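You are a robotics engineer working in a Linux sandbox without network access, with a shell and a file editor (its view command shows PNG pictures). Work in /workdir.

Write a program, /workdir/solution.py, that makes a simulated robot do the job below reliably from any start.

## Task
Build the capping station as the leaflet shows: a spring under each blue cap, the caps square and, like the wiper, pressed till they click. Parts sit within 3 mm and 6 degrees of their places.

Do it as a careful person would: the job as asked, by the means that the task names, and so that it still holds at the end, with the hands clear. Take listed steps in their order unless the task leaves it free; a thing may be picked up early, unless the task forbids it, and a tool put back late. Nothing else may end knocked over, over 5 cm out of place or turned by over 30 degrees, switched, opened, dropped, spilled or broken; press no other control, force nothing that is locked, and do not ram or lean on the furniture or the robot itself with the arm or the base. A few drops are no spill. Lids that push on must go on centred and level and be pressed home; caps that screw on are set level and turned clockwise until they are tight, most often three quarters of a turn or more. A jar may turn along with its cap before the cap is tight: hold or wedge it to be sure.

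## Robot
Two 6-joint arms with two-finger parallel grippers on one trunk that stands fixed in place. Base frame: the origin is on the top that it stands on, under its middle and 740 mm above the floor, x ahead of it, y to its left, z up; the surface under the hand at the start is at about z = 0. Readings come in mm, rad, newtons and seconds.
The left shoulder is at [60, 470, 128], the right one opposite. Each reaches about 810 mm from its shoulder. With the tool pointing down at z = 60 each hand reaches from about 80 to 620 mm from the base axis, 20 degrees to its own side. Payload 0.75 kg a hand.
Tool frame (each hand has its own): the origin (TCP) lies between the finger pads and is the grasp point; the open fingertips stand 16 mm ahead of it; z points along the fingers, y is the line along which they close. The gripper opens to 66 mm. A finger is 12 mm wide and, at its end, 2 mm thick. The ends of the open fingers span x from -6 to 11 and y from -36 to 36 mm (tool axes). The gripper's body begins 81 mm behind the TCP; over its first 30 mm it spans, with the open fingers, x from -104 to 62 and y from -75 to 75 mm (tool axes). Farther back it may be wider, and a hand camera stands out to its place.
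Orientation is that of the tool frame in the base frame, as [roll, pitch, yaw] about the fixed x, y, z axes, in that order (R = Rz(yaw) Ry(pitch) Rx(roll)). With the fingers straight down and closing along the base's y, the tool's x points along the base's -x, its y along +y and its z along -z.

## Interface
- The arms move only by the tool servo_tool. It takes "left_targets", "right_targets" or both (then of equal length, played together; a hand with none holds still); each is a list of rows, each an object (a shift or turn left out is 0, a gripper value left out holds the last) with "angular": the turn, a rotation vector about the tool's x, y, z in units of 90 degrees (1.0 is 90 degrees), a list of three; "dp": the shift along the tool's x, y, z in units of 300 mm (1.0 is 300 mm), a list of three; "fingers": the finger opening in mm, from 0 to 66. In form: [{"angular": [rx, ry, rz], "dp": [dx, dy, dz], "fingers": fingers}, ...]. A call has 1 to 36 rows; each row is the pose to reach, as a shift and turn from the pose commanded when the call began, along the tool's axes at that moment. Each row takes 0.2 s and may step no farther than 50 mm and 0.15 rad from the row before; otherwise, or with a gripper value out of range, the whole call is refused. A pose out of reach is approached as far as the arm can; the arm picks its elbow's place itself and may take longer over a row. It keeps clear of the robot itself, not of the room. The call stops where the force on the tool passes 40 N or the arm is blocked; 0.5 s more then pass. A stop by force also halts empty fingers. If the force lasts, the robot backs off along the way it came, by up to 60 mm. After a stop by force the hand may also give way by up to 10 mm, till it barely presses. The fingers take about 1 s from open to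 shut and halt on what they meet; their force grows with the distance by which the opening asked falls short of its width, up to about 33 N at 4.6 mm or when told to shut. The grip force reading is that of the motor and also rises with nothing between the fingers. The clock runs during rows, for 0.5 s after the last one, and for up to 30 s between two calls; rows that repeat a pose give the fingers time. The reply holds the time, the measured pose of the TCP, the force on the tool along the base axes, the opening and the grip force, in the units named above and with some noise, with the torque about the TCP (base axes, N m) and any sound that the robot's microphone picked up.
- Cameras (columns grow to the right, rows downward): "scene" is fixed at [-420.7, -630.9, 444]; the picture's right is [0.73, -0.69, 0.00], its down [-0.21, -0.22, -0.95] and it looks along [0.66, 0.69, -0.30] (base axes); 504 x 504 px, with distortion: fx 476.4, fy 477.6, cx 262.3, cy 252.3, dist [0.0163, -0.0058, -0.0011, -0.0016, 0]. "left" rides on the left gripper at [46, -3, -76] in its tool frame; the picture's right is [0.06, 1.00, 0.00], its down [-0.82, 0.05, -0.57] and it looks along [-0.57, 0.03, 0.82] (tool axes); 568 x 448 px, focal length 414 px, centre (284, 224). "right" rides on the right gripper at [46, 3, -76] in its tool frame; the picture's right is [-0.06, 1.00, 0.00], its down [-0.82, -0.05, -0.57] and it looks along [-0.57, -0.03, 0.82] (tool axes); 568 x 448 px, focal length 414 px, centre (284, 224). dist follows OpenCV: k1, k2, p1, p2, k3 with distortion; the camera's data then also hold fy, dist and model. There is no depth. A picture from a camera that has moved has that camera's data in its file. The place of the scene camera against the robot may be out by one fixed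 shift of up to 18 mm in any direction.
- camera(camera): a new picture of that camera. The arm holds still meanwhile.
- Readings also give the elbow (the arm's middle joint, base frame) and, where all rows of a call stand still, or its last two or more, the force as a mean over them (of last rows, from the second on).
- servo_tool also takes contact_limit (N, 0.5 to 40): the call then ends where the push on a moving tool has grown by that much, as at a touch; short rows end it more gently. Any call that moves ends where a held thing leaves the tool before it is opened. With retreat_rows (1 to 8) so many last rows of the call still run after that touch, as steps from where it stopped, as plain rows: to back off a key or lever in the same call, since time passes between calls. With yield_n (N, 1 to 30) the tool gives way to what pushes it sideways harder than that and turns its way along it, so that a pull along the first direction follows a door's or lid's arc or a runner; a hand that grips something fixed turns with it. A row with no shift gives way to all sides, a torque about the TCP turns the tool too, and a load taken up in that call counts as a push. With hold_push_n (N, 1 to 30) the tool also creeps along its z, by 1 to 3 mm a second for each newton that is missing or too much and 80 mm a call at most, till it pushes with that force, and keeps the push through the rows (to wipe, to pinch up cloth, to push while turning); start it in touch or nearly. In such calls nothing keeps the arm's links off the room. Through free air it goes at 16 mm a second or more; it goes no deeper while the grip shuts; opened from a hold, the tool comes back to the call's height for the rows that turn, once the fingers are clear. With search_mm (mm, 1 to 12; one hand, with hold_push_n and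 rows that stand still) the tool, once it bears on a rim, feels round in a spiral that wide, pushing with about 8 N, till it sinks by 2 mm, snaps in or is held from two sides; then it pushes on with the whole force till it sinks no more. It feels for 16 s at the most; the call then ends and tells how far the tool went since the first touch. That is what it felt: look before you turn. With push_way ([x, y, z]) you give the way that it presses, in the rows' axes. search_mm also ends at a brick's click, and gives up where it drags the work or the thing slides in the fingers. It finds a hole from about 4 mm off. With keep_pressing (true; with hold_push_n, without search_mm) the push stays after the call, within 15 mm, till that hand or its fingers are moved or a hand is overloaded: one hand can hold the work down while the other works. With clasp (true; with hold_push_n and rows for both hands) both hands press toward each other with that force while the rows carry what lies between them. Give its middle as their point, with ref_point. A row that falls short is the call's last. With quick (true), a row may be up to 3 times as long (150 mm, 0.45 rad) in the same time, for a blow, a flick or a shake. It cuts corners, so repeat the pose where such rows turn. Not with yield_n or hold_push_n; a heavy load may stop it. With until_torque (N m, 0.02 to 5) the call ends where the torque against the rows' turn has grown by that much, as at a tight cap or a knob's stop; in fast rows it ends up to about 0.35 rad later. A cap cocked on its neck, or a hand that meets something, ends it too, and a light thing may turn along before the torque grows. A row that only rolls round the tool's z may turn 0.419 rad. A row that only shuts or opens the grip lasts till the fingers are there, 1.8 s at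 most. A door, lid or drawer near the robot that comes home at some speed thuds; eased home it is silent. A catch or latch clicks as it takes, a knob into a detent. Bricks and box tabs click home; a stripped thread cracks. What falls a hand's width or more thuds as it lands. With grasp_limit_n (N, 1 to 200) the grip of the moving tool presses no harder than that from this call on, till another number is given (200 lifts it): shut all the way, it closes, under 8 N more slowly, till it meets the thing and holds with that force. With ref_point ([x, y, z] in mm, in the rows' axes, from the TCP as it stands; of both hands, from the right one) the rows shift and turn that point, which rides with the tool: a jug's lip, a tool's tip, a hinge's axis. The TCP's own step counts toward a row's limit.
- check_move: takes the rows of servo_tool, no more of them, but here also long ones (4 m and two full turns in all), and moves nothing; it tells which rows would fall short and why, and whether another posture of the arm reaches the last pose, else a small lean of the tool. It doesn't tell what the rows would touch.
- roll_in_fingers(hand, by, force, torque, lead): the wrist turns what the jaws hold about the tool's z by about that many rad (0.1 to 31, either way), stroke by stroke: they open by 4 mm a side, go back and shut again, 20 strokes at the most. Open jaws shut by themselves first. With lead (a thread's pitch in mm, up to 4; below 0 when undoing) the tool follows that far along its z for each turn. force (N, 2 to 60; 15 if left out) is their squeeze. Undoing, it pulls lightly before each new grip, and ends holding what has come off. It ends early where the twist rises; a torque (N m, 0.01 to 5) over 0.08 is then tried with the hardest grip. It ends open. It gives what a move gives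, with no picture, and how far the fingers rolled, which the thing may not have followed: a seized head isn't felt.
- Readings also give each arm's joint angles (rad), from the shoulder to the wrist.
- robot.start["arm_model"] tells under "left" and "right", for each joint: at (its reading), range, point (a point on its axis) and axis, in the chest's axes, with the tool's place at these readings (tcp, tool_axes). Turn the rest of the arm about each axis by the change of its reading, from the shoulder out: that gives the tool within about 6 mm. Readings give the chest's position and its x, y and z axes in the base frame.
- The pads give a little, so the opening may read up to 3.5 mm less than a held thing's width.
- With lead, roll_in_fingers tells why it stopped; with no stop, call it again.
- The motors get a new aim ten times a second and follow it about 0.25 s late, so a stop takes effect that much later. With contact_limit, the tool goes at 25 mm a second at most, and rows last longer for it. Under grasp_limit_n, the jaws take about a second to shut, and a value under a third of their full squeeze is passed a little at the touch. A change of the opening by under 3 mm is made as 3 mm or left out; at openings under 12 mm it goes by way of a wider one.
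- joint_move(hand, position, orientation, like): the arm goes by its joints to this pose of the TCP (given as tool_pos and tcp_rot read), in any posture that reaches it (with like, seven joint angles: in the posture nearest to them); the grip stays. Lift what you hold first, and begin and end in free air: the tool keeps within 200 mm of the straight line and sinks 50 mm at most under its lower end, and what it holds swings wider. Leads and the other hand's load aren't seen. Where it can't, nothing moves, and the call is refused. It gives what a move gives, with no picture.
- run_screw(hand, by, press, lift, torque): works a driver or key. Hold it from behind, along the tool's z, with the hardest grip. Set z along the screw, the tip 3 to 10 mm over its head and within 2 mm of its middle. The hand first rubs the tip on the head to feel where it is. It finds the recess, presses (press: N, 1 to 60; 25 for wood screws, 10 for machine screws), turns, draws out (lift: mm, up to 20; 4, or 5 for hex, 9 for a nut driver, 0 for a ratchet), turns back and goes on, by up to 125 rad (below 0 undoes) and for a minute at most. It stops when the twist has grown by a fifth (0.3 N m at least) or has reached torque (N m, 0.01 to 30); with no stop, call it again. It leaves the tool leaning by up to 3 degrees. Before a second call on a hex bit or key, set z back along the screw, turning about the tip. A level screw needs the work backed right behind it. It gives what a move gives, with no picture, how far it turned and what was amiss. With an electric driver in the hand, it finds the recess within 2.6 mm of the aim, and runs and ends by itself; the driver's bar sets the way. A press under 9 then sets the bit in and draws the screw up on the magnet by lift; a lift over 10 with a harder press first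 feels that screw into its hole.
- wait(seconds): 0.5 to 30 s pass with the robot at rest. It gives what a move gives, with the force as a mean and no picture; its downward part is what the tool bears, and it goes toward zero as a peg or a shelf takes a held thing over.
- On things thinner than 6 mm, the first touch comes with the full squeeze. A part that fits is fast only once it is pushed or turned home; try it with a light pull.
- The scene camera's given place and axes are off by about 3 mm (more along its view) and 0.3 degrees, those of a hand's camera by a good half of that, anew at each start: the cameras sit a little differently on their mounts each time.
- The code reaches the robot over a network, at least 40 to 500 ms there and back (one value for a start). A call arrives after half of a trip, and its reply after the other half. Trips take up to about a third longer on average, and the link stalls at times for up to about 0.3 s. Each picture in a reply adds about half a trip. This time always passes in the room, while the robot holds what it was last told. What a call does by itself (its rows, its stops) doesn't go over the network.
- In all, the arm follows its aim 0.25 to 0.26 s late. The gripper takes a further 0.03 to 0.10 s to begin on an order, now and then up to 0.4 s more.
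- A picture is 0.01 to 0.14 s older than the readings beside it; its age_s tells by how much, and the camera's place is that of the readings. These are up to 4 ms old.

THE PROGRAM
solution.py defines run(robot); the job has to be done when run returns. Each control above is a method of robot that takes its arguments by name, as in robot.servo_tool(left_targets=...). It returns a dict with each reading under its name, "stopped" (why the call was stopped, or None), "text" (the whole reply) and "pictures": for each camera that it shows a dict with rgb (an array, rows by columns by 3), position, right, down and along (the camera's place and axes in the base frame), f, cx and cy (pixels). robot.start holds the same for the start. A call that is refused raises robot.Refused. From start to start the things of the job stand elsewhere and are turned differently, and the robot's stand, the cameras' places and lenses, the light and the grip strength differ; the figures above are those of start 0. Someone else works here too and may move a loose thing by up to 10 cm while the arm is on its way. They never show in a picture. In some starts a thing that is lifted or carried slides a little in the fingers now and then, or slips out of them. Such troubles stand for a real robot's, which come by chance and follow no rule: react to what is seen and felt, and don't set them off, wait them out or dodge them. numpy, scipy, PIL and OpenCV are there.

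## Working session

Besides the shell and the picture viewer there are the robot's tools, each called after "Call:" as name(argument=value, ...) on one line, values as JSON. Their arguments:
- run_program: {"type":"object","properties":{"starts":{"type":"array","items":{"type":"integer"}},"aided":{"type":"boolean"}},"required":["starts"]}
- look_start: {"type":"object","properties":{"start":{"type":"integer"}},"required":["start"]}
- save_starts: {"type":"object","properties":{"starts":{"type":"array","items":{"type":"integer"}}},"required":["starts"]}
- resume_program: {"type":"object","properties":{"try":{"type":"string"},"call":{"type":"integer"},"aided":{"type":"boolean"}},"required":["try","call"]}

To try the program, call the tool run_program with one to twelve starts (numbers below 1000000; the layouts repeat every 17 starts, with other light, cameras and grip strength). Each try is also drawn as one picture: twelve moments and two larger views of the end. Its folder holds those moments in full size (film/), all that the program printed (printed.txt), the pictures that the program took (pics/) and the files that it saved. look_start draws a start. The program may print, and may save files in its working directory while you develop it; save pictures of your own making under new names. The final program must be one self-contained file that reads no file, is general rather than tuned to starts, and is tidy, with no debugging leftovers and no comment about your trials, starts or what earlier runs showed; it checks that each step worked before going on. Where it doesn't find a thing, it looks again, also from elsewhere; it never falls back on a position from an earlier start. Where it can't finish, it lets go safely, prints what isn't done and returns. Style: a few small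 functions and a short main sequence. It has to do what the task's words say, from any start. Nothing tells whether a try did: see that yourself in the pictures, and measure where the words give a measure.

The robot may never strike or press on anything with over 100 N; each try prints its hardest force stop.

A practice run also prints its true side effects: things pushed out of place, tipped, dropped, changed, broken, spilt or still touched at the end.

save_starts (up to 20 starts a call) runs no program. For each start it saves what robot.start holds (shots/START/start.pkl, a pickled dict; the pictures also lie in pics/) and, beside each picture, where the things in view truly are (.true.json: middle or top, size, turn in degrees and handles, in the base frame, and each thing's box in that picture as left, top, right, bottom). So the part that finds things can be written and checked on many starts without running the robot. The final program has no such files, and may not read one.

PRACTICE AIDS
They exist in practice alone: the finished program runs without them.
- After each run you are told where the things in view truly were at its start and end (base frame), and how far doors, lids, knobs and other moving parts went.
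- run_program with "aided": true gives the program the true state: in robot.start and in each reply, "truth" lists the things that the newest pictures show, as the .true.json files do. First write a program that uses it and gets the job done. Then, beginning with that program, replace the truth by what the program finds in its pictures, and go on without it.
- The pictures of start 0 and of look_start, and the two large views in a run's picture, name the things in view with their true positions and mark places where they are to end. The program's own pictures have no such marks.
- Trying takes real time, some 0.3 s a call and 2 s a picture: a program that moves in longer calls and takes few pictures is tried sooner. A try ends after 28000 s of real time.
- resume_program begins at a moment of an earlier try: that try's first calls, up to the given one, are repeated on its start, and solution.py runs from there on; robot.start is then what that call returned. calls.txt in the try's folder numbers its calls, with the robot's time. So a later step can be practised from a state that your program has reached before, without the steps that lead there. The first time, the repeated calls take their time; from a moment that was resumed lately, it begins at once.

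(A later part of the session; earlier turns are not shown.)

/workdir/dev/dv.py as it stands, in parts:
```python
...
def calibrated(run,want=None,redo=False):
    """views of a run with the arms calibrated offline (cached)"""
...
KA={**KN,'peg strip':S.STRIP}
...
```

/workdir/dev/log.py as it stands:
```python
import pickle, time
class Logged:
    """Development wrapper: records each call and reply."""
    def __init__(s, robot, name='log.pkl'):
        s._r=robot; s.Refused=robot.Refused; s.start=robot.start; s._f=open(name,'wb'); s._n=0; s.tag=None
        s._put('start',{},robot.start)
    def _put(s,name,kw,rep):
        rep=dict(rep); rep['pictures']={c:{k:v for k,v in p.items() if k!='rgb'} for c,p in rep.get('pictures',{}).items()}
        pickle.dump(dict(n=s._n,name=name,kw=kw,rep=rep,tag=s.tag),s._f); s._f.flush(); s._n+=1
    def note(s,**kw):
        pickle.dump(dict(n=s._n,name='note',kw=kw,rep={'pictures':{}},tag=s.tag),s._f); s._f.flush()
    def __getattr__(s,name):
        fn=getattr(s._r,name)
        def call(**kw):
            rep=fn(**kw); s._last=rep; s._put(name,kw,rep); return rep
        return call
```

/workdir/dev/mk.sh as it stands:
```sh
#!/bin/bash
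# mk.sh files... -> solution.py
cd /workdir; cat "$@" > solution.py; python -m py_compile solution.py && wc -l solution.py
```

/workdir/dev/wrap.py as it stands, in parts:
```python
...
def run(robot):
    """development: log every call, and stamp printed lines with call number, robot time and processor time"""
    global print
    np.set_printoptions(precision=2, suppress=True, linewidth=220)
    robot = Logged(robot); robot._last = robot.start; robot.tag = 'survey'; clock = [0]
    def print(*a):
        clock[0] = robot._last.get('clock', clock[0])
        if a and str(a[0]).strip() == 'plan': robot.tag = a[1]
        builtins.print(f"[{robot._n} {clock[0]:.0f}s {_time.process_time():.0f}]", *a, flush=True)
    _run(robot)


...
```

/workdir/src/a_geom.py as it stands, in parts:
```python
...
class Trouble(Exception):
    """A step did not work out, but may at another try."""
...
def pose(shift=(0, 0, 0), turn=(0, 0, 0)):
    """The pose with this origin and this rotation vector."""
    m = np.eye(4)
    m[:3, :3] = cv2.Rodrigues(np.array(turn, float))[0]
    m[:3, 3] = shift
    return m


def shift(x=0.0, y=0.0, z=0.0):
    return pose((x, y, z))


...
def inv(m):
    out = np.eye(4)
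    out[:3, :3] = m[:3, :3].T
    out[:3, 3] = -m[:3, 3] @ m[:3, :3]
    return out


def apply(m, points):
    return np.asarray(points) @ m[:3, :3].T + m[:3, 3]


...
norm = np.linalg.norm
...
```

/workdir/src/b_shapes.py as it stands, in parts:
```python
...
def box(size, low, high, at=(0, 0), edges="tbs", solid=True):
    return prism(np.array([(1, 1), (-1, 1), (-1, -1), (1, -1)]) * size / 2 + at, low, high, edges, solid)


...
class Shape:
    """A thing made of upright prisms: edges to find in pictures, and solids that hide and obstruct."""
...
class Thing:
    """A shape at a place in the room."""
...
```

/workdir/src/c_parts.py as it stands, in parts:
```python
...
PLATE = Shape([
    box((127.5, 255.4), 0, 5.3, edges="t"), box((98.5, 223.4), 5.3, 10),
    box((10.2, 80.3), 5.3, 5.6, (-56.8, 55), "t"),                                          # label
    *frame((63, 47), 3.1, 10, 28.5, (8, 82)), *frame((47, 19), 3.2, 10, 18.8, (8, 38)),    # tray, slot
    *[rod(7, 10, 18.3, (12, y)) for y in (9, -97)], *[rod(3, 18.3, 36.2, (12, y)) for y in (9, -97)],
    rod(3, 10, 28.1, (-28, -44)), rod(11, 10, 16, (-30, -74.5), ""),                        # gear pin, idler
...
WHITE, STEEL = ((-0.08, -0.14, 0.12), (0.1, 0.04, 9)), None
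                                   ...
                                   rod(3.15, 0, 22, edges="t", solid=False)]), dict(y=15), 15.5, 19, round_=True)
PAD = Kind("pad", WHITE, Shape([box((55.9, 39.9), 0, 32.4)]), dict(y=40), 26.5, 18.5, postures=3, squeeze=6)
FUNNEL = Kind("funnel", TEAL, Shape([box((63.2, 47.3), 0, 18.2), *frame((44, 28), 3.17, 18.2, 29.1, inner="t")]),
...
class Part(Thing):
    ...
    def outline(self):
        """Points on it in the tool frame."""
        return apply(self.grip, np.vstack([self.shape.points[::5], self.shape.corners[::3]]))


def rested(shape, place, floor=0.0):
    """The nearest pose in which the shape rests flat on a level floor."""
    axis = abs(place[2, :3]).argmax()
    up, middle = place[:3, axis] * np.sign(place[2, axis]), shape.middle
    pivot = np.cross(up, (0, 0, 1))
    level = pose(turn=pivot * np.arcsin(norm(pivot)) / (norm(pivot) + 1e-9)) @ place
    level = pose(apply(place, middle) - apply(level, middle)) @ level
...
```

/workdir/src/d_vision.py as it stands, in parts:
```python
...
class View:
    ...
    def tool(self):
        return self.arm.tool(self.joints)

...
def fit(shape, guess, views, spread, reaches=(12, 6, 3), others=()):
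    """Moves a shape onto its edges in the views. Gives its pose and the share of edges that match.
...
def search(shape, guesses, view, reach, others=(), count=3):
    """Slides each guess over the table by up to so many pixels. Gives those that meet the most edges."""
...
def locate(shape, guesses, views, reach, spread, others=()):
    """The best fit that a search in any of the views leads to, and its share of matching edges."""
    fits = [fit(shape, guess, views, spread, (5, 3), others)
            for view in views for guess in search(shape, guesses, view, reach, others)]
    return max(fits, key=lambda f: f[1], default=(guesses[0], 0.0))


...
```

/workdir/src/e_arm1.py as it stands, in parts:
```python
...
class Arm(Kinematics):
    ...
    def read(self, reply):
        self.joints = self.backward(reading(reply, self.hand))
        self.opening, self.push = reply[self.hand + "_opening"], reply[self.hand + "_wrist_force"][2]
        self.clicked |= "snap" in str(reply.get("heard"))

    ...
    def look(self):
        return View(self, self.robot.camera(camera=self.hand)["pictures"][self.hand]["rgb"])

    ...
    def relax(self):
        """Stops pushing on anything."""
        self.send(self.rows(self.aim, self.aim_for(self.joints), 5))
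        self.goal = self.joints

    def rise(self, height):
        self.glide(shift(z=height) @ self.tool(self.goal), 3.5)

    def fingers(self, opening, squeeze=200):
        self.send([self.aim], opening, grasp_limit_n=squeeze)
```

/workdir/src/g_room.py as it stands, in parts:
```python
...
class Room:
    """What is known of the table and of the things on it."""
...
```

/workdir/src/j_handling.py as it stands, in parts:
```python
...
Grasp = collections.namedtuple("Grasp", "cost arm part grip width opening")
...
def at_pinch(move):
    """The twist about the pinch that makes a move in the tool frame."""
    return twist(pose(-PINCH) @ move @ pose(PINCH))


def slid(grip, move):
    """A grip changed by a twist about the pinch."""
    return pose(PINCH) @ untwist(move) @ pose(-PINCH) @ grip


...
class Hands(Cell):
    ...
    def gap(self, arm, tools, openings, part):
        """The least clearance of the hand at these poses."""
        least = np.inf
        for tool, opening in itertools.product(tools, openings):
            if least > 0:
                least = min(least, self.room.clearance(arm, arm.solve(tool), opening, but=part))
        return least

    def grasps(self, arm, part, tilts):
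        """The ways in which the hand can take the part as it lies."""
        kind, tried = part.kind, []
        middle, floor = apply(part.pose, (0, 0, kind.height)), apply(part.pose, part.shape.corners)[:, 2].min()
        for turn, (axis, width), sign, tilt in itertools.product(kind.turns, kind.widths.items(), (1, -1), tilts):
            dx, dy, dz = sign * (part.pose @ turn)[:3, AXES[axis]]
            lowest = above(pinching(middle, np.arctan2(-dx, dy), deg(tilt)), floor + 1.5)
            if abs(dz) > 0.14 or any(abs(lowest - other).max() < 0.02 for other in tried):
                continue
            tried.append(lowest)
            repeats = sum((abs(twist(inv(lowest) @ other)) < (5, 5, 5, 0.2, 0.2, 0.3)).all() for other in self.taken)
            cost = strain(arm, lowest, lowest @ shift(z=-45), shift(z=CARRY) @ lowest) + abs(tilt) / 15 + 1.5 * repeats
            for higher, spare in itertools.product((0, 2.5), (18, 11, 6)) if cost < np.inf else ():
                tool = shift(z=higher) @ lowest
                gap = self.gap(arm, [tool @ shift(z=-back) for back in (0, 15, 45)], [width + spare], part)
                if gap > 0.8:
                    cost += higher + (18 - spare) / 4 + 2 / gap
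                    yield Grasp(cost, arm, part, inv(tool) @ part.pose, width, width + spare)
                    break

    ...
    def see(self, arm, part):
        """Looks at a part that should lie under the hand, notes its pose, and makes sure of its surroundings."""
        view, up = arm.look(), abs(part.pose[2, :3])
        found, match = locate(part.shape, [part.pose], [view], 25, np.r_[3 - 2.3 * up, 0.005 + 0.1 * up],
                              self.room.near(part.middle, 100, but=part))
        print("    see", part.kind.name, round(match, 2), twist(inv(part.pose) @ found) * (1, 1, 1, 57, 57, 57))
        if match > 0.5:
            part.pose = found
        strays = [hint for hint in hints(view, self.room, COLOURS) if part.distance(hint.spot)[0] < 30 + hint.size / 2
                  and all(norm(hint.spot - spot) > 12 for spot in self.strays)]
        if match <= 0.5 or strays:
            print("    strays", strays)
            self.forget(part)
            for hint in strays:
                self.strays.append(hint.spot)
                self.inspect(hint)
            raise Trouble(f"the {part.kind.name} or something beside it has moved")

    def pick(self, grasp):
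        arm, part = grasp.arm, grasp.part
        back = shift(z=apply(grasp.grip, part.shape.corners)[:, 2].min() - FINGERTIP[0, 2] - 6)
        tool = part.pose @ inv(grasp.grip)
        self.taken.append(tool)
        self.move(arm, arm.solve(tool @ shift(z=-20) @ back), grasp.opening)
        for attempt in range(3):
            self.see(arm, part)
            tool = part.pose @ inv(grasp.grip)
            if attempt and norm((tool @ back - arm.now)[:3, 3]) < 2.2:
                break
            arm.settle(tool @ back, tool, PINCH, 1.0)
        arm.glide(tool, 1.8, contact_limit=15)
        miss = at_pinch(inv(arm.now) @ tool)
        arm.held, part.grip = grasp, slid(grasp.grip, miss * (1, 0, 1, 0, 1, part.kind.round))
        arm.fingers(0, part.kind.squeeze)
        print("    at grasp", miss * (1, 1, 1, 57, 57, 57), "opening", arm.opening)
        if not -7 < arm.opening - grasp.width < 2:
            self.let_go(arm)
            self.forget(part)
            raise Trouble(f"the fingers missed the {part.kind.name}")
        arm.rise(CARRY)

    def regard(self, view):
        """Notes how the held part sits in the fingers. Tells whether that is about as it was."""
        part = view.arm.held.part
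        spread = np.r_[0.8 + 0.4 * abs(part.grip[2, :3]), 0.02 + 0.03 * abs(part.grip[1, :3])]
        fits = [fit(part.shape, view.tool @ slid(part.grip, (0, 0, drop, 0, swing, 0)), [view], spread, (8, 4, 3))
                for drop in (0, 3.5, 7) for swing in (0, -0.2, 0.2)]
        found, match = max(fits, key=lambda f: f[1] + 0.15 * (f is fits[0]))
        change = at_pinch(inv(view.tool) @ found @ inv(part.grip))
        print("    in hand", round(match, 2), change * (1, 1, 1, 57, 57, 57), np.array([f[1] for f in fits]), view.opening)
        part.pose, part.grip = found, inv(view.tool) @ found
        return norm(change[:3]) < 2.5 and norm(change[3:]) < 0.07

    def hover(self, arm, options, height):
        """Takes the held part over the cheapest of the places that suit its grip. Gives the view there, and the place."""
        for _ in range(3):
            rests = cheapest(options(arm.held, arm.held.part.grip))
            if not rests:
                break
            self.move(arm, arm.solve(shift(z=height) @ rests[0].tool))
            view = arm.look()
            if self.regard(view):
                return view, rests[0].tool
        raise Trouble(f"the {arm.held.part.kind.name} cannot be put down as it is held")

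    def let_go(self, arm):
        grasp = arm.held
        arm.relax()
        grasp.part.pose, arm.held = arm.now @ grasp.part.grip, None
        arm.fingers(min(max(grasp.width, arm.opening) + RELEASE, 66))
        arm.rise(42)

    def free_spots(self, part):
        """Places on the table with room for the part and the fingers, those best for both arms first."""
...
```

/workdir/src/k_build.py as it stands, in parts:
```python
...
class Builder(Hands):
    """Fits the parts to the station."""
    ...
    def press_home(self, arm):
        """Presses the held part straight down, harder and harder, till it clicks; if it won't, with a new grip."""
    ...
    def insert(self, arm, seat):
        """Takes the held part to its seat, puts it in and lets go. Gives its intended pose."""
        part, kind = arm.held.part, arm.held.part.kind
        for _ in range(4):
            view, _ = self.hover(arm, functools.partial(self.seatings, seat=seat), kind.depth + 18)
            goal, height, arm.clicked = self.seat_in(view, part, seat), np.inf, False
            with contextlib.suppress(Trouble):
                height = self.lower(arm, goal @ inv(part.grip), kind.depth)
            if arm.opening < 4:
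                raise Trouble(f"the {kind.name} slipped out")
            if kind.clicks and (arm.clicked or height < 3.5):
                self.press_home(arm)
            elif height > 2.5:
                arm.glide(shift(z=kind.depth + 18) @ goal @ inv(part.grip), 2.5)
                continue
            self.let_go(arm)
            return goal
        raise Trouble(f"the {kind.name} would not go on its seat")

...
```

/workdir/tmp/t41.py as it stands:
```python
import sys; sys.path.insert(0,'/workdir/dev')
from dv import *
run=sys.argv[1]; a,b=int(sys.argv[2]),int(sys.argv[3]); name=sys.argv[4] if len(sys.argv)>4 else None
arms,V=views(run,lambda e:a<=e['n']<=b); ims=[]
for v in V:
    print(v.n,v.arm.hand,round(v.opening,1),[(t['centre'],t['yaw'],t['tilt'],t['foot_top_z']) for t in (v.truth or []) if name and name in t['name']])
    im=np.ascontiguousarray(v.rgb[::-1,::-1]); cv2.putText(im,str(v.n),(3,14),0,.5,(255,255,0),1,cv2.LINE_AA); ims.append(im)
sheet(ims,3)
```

```bash
cd /workdir && export OMP_NUM_THREADS=1 OPENBLAS_NUM_THREADS=1 && python - <<'EOF'
p='/workdir/src/j_handling.py'; s=open(p).read()
s=s.replace('''        miss = at_pinch(inv(arm.now) @ tool)
        arm.held, part.grip = grasp, slid(grasp.grip, miss * (1, 0, 1, 0, 1, part.kind.round))
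        arm.fingers(0, part.kind.squeeze)
''','''        arm.relax()
        arm.held, part.grip = grasp, grasp.grip
        arm.fingers(0, part.kind.squeeze)
        miss = at_pinch(inv(arm.now) @ tool)
        part.grip = slid(grasp.grip, miss * (1, 0, 1, 0, 1, part.kind.round))
''')
old=s[s.index("    def regard(self"):s.index("    def hover(self")]
new='''    def regard(self, view):
        """Notes how the held part sits in the fingers. Tells whether that is about as it was."""
        part, others = view.arm.held.part, [self.room.plate]
        part.pose = view.tool @ part.grip
        if part.kind.colour is STEEL:  # from so near, one coil passes for the next
            return True
        shape, spread = part.squeezed(view.opening), np.r_[0.8 + 0.4 * abs(part.grip[2, :3]), 0.02 + 0.03 * abs(part.grip[1, :3])]
        found, match = max((fit(shape, part.pose, [view], spread, reaches, others) for reaches in ((4, 3), (10, 5, 3))),
                           key=lambda f: f[1])
        if match < 0.7:
            guesses = [view.tool @ slid(part.grip, (0, 0, drop, 0, swing, 0))
                       for drop in range(-8, 9, 2) for swing in np.arange(-0.5, 0.51, 0.05)]
            wide = locate(shape, guesses, [view], 32, spread, others)
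            print("    wide", round(match, 2), round(wide[1], 2), at_pinch(inv(view.tool) @ wide[0] @ inv(part.grip)) * (1, 1, 1, 57, 57, 57))
            found, match = max((found, match), (wide[0], wide[1] - 0.15), key=lambda f: f[1])
        change = at_pinch(inv(view.tool) @ found @ inv(part.grip))
        print("    in hand", round(match, 2), change * (1, 1, 1, 57, 57, 57), view.opening)
        part.pose, part.grip = found, inv(view.tool) @ found
        return norm(change[:3]) < 2.5 and norm(change[3:]) < 0.07

'''
s=s.replace(old,new)
s=s.replace('''        if match > 0.5:
            part.pose = found''','''        if match > 0.4:
            part.pose = found''').replace("if match <= 0.5 or strays:","if match <= 0.4 or strays:")
s=s.replace('''                gap = self.gap(arm, [tool @ shift(z=-back) for back in (0, 15, 45)], [width + spare], part)
                if gap > 0.8:''','''                gap = self.gap(arm, [tool @ shift(z=-back) for back in (0, 15, 45)], [width + spare], part)
                if gap > 0.8 and width + spare <= 66:''')
open(p,'w').write(s)
p='/workdir/src/c_parts.py'; s=open(p).read()
s=s.replace('''        return apply(self.grip, np.vstack([self.shape.points[::5], self.shape.corners[::3]]))
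''','''        return apply(self.grip, np.vstack([self.shape.points[::5], self.shape.corners[::3]]))

    def squeezed(self, opening):
        """Its shape between the fingers: the foam pad gives way to them."""
        if self.kind is not PAD:
            return self.shape
        size = np.where(abs(self.grip[1, :3]) > 0.7, opening, self.shape.size)
        return Shape([box(size[:2], 0, size[2])])
''').replace("dict(y=40), 26.5, 18.5, postures=3","dict(x=56, y=40), 26.5, 18.5, postures=3")
open(p,'w').write(s)
p='/workdir/src/k_build.py'; s=open(p).read()
old=s[s.index("            if kind.clicks and (arm.clicked or height < 3.5):"):s.index("        raise Trouble(f\"the {kind.name} would not go")]
new='''            if arm.clicked or height < 2.5 + kind.clicks and self.regard(arm.look()):
                if kind.clicks:
                    self.press_home(arm)
                self.let_go(arm)
                return goal
            arm.rise(kind.depth + 18)
'''
s=s.replace(old,new)
open(p,'w').write(s)
EOF
cat > tmp/t47.py <<'EOF'
# regard with synthetic slides
import sys,time,io,contextlib; sys.path.insert(0,'/workdir/dev')
from dv import *
rng=np.random.default_rng(0)
for run in sys.argv[1:]:
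    arms,V,K=calibrated(run); G=K['plate']@inv(shift(*(np.round(K['plate'][:2,3]/25)*25+(2.3,.3))))
    c=Builder.__new__(Builder); c.room=Room(list(arms.values())); c.room.plate=Thing(PLATE,K['plate'])
    for v in V:
        if v.tag in('survey','plate') or not v.truth or v.opening>50: continue
        t=min(v.truth,key=lambda t:norm(np.array(t['centre'])-v.tool[:3,3])); cc=apply(inv(v.tool)@G,t['centre'])
        if norm(cc)>26 or 'spring' in t['name'] or abs(v.opening-min(KA[t['name']].widths.values(),key=lambda w:abs(w-v.opening))+2)>4: continue
        kind=KA[t['name']]; P=G@pose(t['centre'],(0,0,np.radians(t['yaw']+90)))@pose(-kind.shape.middle); part=Part(kind,P); part.grip=inv(v.tool)@P; v.arm.held=Grasp(0,v.arm,part,part.grip,0,0)
        part.grip=slid(part.grip,(0,-cc[1],0,0,0,0))
        f=io.StringIO()
        with contextlib.redirect_stdout(f): c.regard(v); c.regard(v)
        g0=part.grip.copy(); m0=f.getvalue().splitlines()[-1].split()[2]; errs=[]; t0=time.time()
        for k in range(4):
            d=np.array([rng.uniform(-5,5),0,rng.uniform(-6,6),0,rng.uniform(-.3,.3)*(k%2),0]); part.grip=slid(g0,d)
            with contextlib.redirect_stdout(f): c.regard(v)
            e=at_pinch(part.grip@inv(g0)); errs.append(f'{norm(e[:3]):.1f}/{57*norm(e[3:5]):.0f}')
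        print(run,v.n,kind.name,'z',round(v.tool[2,3]),m0,errs,f'{(time.time()-t0)/4:.1f}s',flush=True)
EOF
(python tmp/t47.py 016_start0 020_start14 > tmp/o0.txt 2>&1 & python tmp/t47.py 016_start3 020_start0 > tmp/o1.txt 2>&1; wait); cat tmp/o0.txt tmp/o1.txt | cut -c5-
```

```text
start0 77 gear z 79 0.91 ['0.7/0', '0.4/0', '0.2/0', '2.2/1'] 0.3s
start0 83 gear z 58 0.9 ['0.6/0', '1.3/0', '0.1/0', '0.5/0'] 0.2s
start0 86 gear z 79 0.91 ['0.4/0', '0.6/0', '0.5/0', '0.5/0'] 0.2s
start0 97 gear z 38 0.87 ['1.2/1', '0.5/1', '0.4/0', '0.2/0'] 0.1s
start0 125 pad z 88 0.78 ['3.5/1', '0.1/0', '0.1/0', '0.1/0'] 0.4s
start0 139 pad z 48 0.76 ['0.1/0', '0.1/0', '4.0/1', '3.0/4'] 0.3s
start0 154 funnel z 83 0.89 ['0.0/0', '0.0/0', '3.3/0', '0.0/0'] 0.6s
start0 167 funnel z 51 0.9 ['0.0/0', '0.0/0', '0.1/0', '0.0/0'] 0.6s
start0 198 wiper z 68 0.92 ['3.5/1', '0.2/0', '0.1/0', '0.1/0'] 0.5s
start0 206 wiper z 41 0.94 ['0.4/0', '2.6/13', '0.4/0', '6.0/7'] 0.3s
start0 237 sled z 79 0.87 ['0.1/0', '0.1/0', '0.3/0', '0.1/0'] 0.3s
start0 244 sled z 60 0.83 ['0.7/0', '0.1/0', '0.0/0', '0.0/0'] 0.5s
start0 247 sled z 78 0.86 ['0.2/0', '0.1/0', '0.0/0', '0.1/0'] 0.8s
start0 259 sled z 41 0.86 ['0.4/0', '0.1/0', '0.4/1', '0.0/0'] 0.5s
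start0 439 cap z 90 0.76 ['0.0/0', '0.5/0', '0.2/0', '0.3/0'] 0.6s
start0 450 cap z 66 0.79 ['0.2/0', '0.1/0', '0.2/0', '0.3/0'] 0.5s
start0 472 cap z 93 0.88 ['0.2/0', '0.4/0', '0.8/0', '0.3/0'] 0.5s
start0 481 cap z 70 0.8 ['0.0/0', '4.3/6', '3.7/20', '5.4/7'] 0.3s
start0 504 cap z 88 0.78 ['0.6/0', '0.7/0', '4.2/22', '0.3/0'] 0.5s
start0 513 cap z 66 0.78 ['2.6/7', '0.1/0', '4.0/22', '0.2/0'] 0.5s
start0 537 cap z 89 0.85 ['5.4/7', '0.0/0', '0.1/0', '0.0/0'] 0.5s
start0 547 cap z 67 0.81 ['3.1/1', '0.2/0', '0.3/0', '0.4/0'] 0.5s
start14 169 gear z 71 0.92 ['0.2/0', '0.5/1', '0.7/0', '0.2/0'] 0.3s
start14 208 pad z 86 0.86 ['4.9/0', '4.0/8', '4.9/0', '1.4/3'] 0.4s
start14 230 funnel z 84 0.7 ['0.3/0', '3.1/2', '0.0/0', '0.1/0'] 0.8s
start14 252 wiper z 65 0.71 ['0.3/0', '0.2/0', '0.1/0', '0.2/0'] 0.7s
start14 275 sled z 71 0.83 ['0.1/0', '0.0/0', '0.3/0', '0.0/0'] 0.5s
start14 441 cap z 89 0.83 ['2.6/7', '2.4/7', '0.3/0', '0.8/0'] 0.3s
start14 459 cap z 90 0.83 ['0.4/0', '0.0/0', '0.0/0', '0.8/0'] 0.5s
start14 462 cap z 90 0.87 ['0.0/0', '0.1/0', '0.3/0', '0.1/0'] 0.5s
start14 465 cap z 90 0.8 ['0.5/0', '0.5/0', '0.7/0', '0.6/0'] 0.4s
start14 485 cap z 92 0.83 ['0.7/0', '1.1/1', '0.2/0', '0.5/0'] 0.3s
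start14 502 cap z 91 0.78 ['0.3/0', '0.7/1', '0.5/0', '0.5/0'] 0.4s
start14 505 cap z 88 0.89 ['0.8/0', '0.2/0', '0.2/0', '0.5/0'] 0.4s
start14 508 cap z 91 0.82 ['0.7/0', '0.3/0', '0.7/0', '0.5/0'] 0.5s
start3 79 gear z 80 0.94 ['0.9/0', '1.5/0', '0.2/0', '0.4/0'] 0.3s
start3 93 gear z 38 0.92 ['0.6/0', '1.7/1', '0.2/0', '0.5/0'] 0.3s
start3 108 pad z 84 0.89 ['0.0/0', '5.4/6', '1.6/0', '0.7/2'] 0.4s
start3 122 pad z 48 0.83 ['1.1/1', '1.1/1', '0.1/0', '0.0/0'] 0.2s
start3 136 funnel z 84 0.81 ['2.7/0', '0.3/0', '0.0/0', '0.1/0'] 0.9s
start3 147 funnel z 52 0.8 ['0.2/1', '0.0/0', '0.2/1', '3.2/17'] 0.9s
start3 176 wiper z 69 0.94 ['4.8/0', '0.2/0', '0.7/0', '0.1/0'] 0.5s
start3 188 wiper z 41 0.91 ['1.5/1', '6.2/6', '6.8/1', '0.2/0'] 0.2s
start3 210 sled z 76 0.94 ['0.2/0', '0.0/0', '0.0/0', '0.0/0'] 0.8s
start3 222 sled z 40 0.96 ['2.0/1', '0.0/0', '0.1/0', '0.0/0'] 0.5s
start3 445 cap z 91 0.84 ['0.1/0', '0.3/0', '0.4/0', '0.2/0'] 0.4s
start3 456 cap z 68 0.83 ['0.1/0', '1.1/0', '0.4/0', '0.0/0'] 0.4s
start3 486 cap z 91 0.82 ['0.1/0', '0.2/0', '0.5/0', '2.1/4'] 0.4s
start3 497 cap z 68 0.82 ['0.2/0', '0.2/0', '0.4/0', '0.6/0'] 0.5s
start3 518 cap z 92 0.81 ['0.4/0', '0.6/0', '0.3/0', '0.3/0'] 0.5s
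start3 527 cap z 66 0.84 ['0.1/0', '0.0/0', '2.1/0', '1.1/0'] 0.3s
start3 549 cap z 89 0.91 ['0.1/0', '0.2/0', '0.3/0', '2.3/12'] 0.4s
start3 560 cap z 66 0.81 ['0.0/0', '1.1/2', '1.3/2', '1.6/2'] 0.3s
start0 141 gear z 72 0.88 ['0.3/0', '0.5/0', '0.2/0', '0.3/0'] 0.4s
start0 163 pad z 87 0.75 ['0.1/0', '0.3/1', '0.2/0', '0.1/0'] 0.3s
start0 165 pad z 94 0.82 ['1.0/2', '0.9/2', '1.2/3', '3.7/6'] 0.2s
```

```bash
cd /workdir && export OMP_NUM_THREADS=1 OPENBLAS_NUM_THREADS=1 && python - <<'EOF'
p='/workdir/src/j_handling.py'; s=open(p).read()
old=s[s.index("    def regard(self"):s.index("    def hover(self")]
new='''    def regard(self, view):
        """Notes how the held part sits in the fingers. Tells whether that is about as it was."""
        part, others = view.arm.held.part, [self.room.plate]
        part.pose = view.tool @ part.grip
        if part.kind.colour is STEEL:  # from so near, one coil passes for the next
            return True

        def unmoved(place):
            change = at_pinch(inv(view.tool) @ place @ inv(part.grip))
            return norm(change[:3]) < 2.5 and norm(change[3:]) < 0.07

        shape, spread = part.squeezed(view.opening), np.r_[0.8 + 0.4 * abs(part.grip[2, :3]), 0.02 + 0.03 * abs(part.grip[1, :3])]
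        slides = [view.tool @ slid(part.grip, (0, 0, drop, 0, swing, 0))
                  for drop in range(-8, 9, 2) for swing in np.arange(-0.5, 0.51, 0.05)]
        fits = [fit(shape, guess, [view], spread, (5, 3), others)
                for guess in [part.pose] + search(shape, slides, view, 32, others, 6)]
        found, match = max(fits, key=lambda f: f[1] + 0.08 * unmoved(f[0]))
        print("    in hand", round(match, 2), at_pinch(inv(view.tool) @ found @ inv(part.grip)) * (1, 1, 1, 57, 57, 57), round(fits[0][1], 2), view.opening)
        steady, part.pose, part.grip = unmoved(found), found, inv(view.tool) @ found
        return steady

'''
s=s.replace(old,new)
open(p,'w').write(s)
p='/workdir/tmp/t47.py'; s=open(p).read()
s=s.replace("m0=f.getvalue().splitlines()[-1].split()[2]","m0=f.getvalue().splitlines()[0][11:]")
open(p,'w').write(s)
EOF
(python tmp/t47.py 016_start0 020_start14 > tmp/o0.txt 2>&1 & python tmp/t47.py 016_start3 020_start0 > tmp/o1.txt 2>&1; wait); cat tmp/o0.txt tmp/o1.txt | cut -c10- | sed 's/  */ /g'
```

```text
0 77 gear z 79 0.9 [-0.89 0.04 0.65 -0.2 0.91 -1.58] 0.87 13.1 ['0.2/0', '0.2/1', '1.0/0', '0.9/0'] 0.4s
0 83 gear z 58 0.91 [-0.92 0.1 0.57 0.16 0.15 -2.12] 0.83 13.1 ['0.4/0', '0.1/0', '0.5/0', '0.2/0'] 0.4s
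0 86 gear z 79 0.9 [-1.17 0.09 0.61 0.08 -0.01 -2.08] 0.72 13.1 ['0.4/0', '0.7/0', '0.2/0', '0.0/0'] 0.4s
0 97 gear z 38 0.91 [-0.02 0.03 0.25 0.2 -0.59 -1.89] 0.86 13.1 ['0.2/0', '0.4/0', '0.7/0', '0.5/0'] 0.4s
0 125 pad z 88 0.74 [-1.84 -0.05 1.69 0.38 1.85 -0.45] 0.61 34.6 ['0.1/0', '0.1/0', '0.0/0', '0.0/0'] 0.4s
0 139 pad z 48 0.84 [-0.89 -0.25 0.36 -0.49 0.22 -0.26] 0.7 34.6 ['0.0/0', '1.8/3', '0.1/0', '0.1/0'] 0.4s
0 154 funnel z 83 0.89 [ 0.1 -0.26 1.07 -0.48 0.34 -0.1 ] 0.89 46.4 ['0.0/0', '0.0/0', '0.0/0', '0.0/0'] 0.9s
0 167 funnel z 51 0.9 [-0.11 -0.34 0.63 0.64 -0.01 0.12] 0.89 46.4 ['0.0/0', '0.1/0', '0.0/0', '0.0/0'] 0.8s
0 198 wiper z 68 0.93 [-0.6 -0.05 1.81 0.2 0.32 -0.13] 0.91 38.7 ['0.1/0', '0.5/0', '0.2/0', '0.5/0'] 0.7s
0 206 wiper z 41 0.97 [-0.22 -0.76 0.81 -0.16 -1.29 -0.1 ] 0.95 38.7 ['0.4/0', '1.6/1', '0.5/0', '0.8/0'] 0.6s
0 237 sled z 79 0.87 [-0.46 0.14 -0.28 0.17 -0.14 -0.33] 0.87 39.0 ['0.1/0', '0.1/0', '0.1/0', '0.2/0'] 1.1s
0 244 sled z 60 0.83 [-0.26 0.15 0.34 -0.21 0.14 -0.11] 0.82 39.0 ['0.0/0', '0.0/0', '0.0/0', '0.0/0'] 1.1s
0 247 sled z 78 0.87 [-0.65 0.12 -0.06 0.18 -0.32 0.09] 0.87 39.0 ['0.1/0', '0.1/0', '0.0/0', '0.1/0'] 1.1s
0 259 sled z 41 0.88 [-0.32 0.09 0.21 0.29 -0.14 -0.06] 0.86 39.0 ['0.1/0', '0.1/0', '0.0/0', '0.1/0'] 1.1s
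0 439 cap z 90 0.78 [-0.6 -0.02 -0.02 0.35 -0.03 0.45] 0.75 27.5 ['0.1/0', '0.3/0', '0.1/0', '0.1/0'] 0.6s
0 450 cap z 66 0.8 [-0.8 0.09 0.63 0.16 0.05 -0.21] 0.8 27.5 ['0.2/0', '0.1/0', '0.2/0', '0.3/0'] 0.5s
0 472 cap z 93 0.92 [ 0.02 -0.01 0.79 -0. 0.82 -0.1 ] 0.91 27.5 ['0.1/0', '0.0/0', '1.2/0', '0.1/0'] 0.5s
0 481 cap z 70 0.8 [ 0.36 0.08 0.54 -0.29 -1.68 0. ] 0.71 27.5 ['0.1/0', '3.8/20', '0.3/0', '5.4/7'] 0.5s
0 504 cap z 88 0.78 [-0.78 -0.02 0.96 0.42 0.22 0.04] 0.76 27.5 ['0.2/0', '0.6/0', '0.2/0', '0.1/0'] 0.5s
0 513 cap z 66 0.8 [-0.52 0.04 0.41 0.13 -0.44 -0.04] 0.8 27.5 ['0.9/0', '0.1/0', '4.0/22', '0.2/0'] 0.5s
0 537 cap z 89 0.85 [-0.31 -0.03 0.34 0.2 -0.02 0.3 ] 0.85 27.5 ['0.2/0', '0.1/0', '0.3/0', '0.2/0'] 0.5s
0 547 cap z 67 0.83 [-0.57 0.11 0.13 0.34 -0.32 -0.18] 0.81 27.5 ['3.2/1', '0.2/0', '0.3/0', '0.7/0'] 0.5s
14 169 gear z 71 0.91 [-1.22 0.01 1.26 -0.14 1.06 -1.94] 0.81 13.2 ['0.4/0', '0.6/1', '0.1/0', '0.1/0'] 0.4s
14 208 pad z 86 0.88 [-0.35 -0.05 0.97 -0.02 0.09 -1.05] 0.88 34.6 ['4.8/1', '4.0/8', '4.0/8', '1.2/3'] 0.4s
14 230 funnel z 84 0.69 [-0.55 -0.01 1.08 0.2 0.17 0.2 ] 0.68 46.2 ['0.2/0', '0.4/1', '0.5/0', '0.1/0'] 0.8s
14 252 wiper z 65 0.7 [-1. 0.11 1.78 0.28 0.69 -0.01] 0.68 38.9 ['0.4/0', '0.3/0', '3.0/2', '0.1/0'] 0.7s
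14 275 sled z 71 0.83 [-0.5 -0.13 -0.24 0.51 0.2 -0.5 ] 0.83 39.1 ['0.1/0', '0.1/0', '0.1/0', '0.1/0'] 1.1s
14 441 cap z 89 0.84 [-0.6 0.07 -0.35 -0.26 -0.29 0.38] 0.83 27.5 ['0.1/0', '0.3/0', '0.3/0', '0.8/1'] 0.6s
14 459 cap z 90 0.82 [-0.14 0.07 -0.45 0.14 -0.06 -0.1 ] 0.82 27.5 ['0.0/0', '0.1/0', '0.5/0', '0.8/0'] 0.5s
14 462 cap z 90 0.89 [ 0.61 0.1 -0.18 -0.1 6.97 0.48] 0.85 27.5 ['0.2/0', '0.1/0', '0.3/0', '0.3/0'] 0.5s
14 465 cap z 90 0.84 [-0.91 0.06 0.44 -0.15 -0.34 0.38] 0.8 27.5 ['0.2/0', '0.9/0', '0.1/0', '0.9/0'] 0.6s
14 485 cap z 92 0.86 [-0.38 0.06 -0.16 0.21 -0.09 -0.43] 0.83 27.5 ['1.1/1', '0.1/0', '0.1/0', '0.9/1'] 0.5s
14 502 cap z 91 0.82 [ 0.23 -0.01 -0.95 -0.16 -0.6 -0.06] 0.8 27.5 ['1.2/1', '0.1/0', '1.1/0', '0.9/0'] 0.6s
14 505 cap z 88 0.9 [ 0.76 0.1 -0.7 0.6 7.89 -0.34] 0.59 27.5 ['0.4/0', '0.0/0', '0.1/0', '0.7/0'] 0.5s
14 508 cap z 91 0.83 [-0.24 0.06 0.39 0.4 -1.14 -0.27] 0.8 27.5 ['1.1/1', '0.0/0', '0.0/0', '0.3/0'] 0.6s
3 79 gear z 80 0.94 [ 0.65 -0.05 0.62 0.13 -0.28 -2.44] 0.92 13.5 ['0.2/0', '0.1/0', '0.8/0', '0.7/0'] 0.4s
3 93 gear z 38 0.94 [ 0.38 -0.02 0.36 0.43 -0.11 -1.73] 0.94 13.5 ['0.5/0', '0.0/0', '0.1/0', '0.6/0'] 0.4s
3 108 pad z 84 0.88 [-0.5 -0.17 1.19 -0.2 -0.92 -0.17] 0.86 34.8 ['0.0/0', '3.4/7', '0.0/0', '0.1/0'] 0.4s
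3 122 pad z 48 0.82 [-0.37 -0.07 0.25 0.12 -1.21 0.23] 0.82 35.1 ['1.2/4', '1.2/4', '0.2/0', '0.0/0'] 0.4s
3 136 funnel z 84 0.83 [ 0.11 -0. 0.98 0.09 0.85 0.32] 0.83 46.5 ['0.0/0', '0.3/0', '0.0/0', '0.0/0'] 1.0s
3 147 funnel z 52 0.8 [0.11 0.01 0.49 0.03 0.74 0.02] 0.8 46.5 ['0.0/0', '0.0/0', '0.5/1', '0.4/4'] 1.0s
3 176 wiper z 69 0.94 [0.03 0.07 0.49 0.06 0.13 0.09] 0.94 38.7 ['0.1/0', '0.2/0', '0.1/0', '0.1/0'] 0.7s
3 188 wiper z 41 0.92 [-0.64 -0.1 0.2 0.09 -0.58 0.15] 0.92 38.7 ['0.9/0', '0.6/0', '1.5/1', '0.9/0'] 0.6s
3 210 sled z 76 0.95 [ 0.39 -0.08 0.28 0.21 0.01 -0.19] 0.94 39.0 ['0.2/0', '0.0/0', '0.0/0', '0.0/0'] 1.0s
3 222 sled z 40 0.96 [-0.09 -0.04 0.14 -0.05 -0.14 -0.05] 0.96 39.0 ['0.1/0', '0.2/0', '0.0/0', '0.0/0'] 1.0s
3 445 cap z 91 0.85 [-0.35 -0.07 0.14 0.01 0.03 -0.1 ] 0.84 27.3 ['0.6/0', '0.1/0', '0.2/0', '0.1/0'] 0.5s
3 456 cap z 68 0.82 [-0.98 -0.01 0.29 0.08 -0.13 -0.16] 0.81 27.3 ['0.4/0', '0.3/0', '0.7/0', '0.3/0'] 0.5s
3 486 cap z 91 0.86 [-0.79 -0.05 0.6 -0.04 0.11 -0.16] 0.82 27.3 ['0.1/0', '0.1/0', '0.5/0', '0.1/0'] 0.5s
3 497 cap z 68 0.83 [-0.03 -0. -0.03 -0.05 -0.33 -0.02] 0.82 27.3 ['0.6/0', '0.3/0', '0.0/0', '0.2/0'] 0.5s
3 518 cap z 92 0.82 [ 0.05 -0.03 -0.4 0.18 -0.9 -0.09] 0.81 27.3 ['0.2/0', '0.1/0', '0.0/0', '0.0/0'] 0.5s
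3 527 cap z 66 0.85 [0.1 0. 0.22 0.18 0.95 0.22] 0.84 27.3 ['0.6/0', '0.4/0', '0.1/0', '0.5/0'] 0.5s
3 549 cap z 89 0.9 [ 0.64 -0.06 0.54 0.1 -0.23 -0.22] 0.65 27.3 ['0.1/0', '0.0/0', '0.5/0', '0.3/0'] 0.5s
3 560 cap z 66 0.85 [ 0.57 0.04 0.02 0.11 -0.58 -0.06] 0.78 27.3 ['0.3/1', '0.6/1', '0.5/0', '9.2/11'] 0.5s
0 141 gear z 72 0.89 [ 0.17 -0.12 0.97 0.72 0.14 -1.84] 0.89 13.4 ['0.0/0', '0.3/0', '0.5/0', '0.0/0'] 0.4s
0 163 pad z 87 0.77 [-1.45 0.12 1.35 -0.17 1.26 -0.53] 0.7 34.2 ['0.9/2', '0.0/0', '0.9/2', '0.1/0'] 0.4s
0 165 pad z 94 0.8 [-0.14 -0.06 1.02 -0.14 0.67 -0.03] 0.8 34.2 ['0.9/2', '1.2/3', '0.0/0', '0.8/2'] 0.4s
```

```bash
cd /workdir && python - <<'EOF'
p='/workdir/dev/wrap.py'; s=open(p).read()
s=s.replace('''        builtins.print(f"[{robot._n} {clock[0]:.0f}s {_time.process_time():.0f}]", *a, flush=True)
''','''        builtins.print(f"[{robot._n} {clock[0]:.0f}s {_time.process_time():.0f}]", *a, file=out, flush=True)
        if not str(a[0]).startswith('    '): builtins.print(robot._n, *a)
''').replace("clock = [0]\n","clock = [0]; out = open('debug.txt', 'w')\n")
open(p,'w').write(s)
EOF
dev/mk.sh src/*.py dev/log.py dev/wrap.py
```

```text
1496 solution.py
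```

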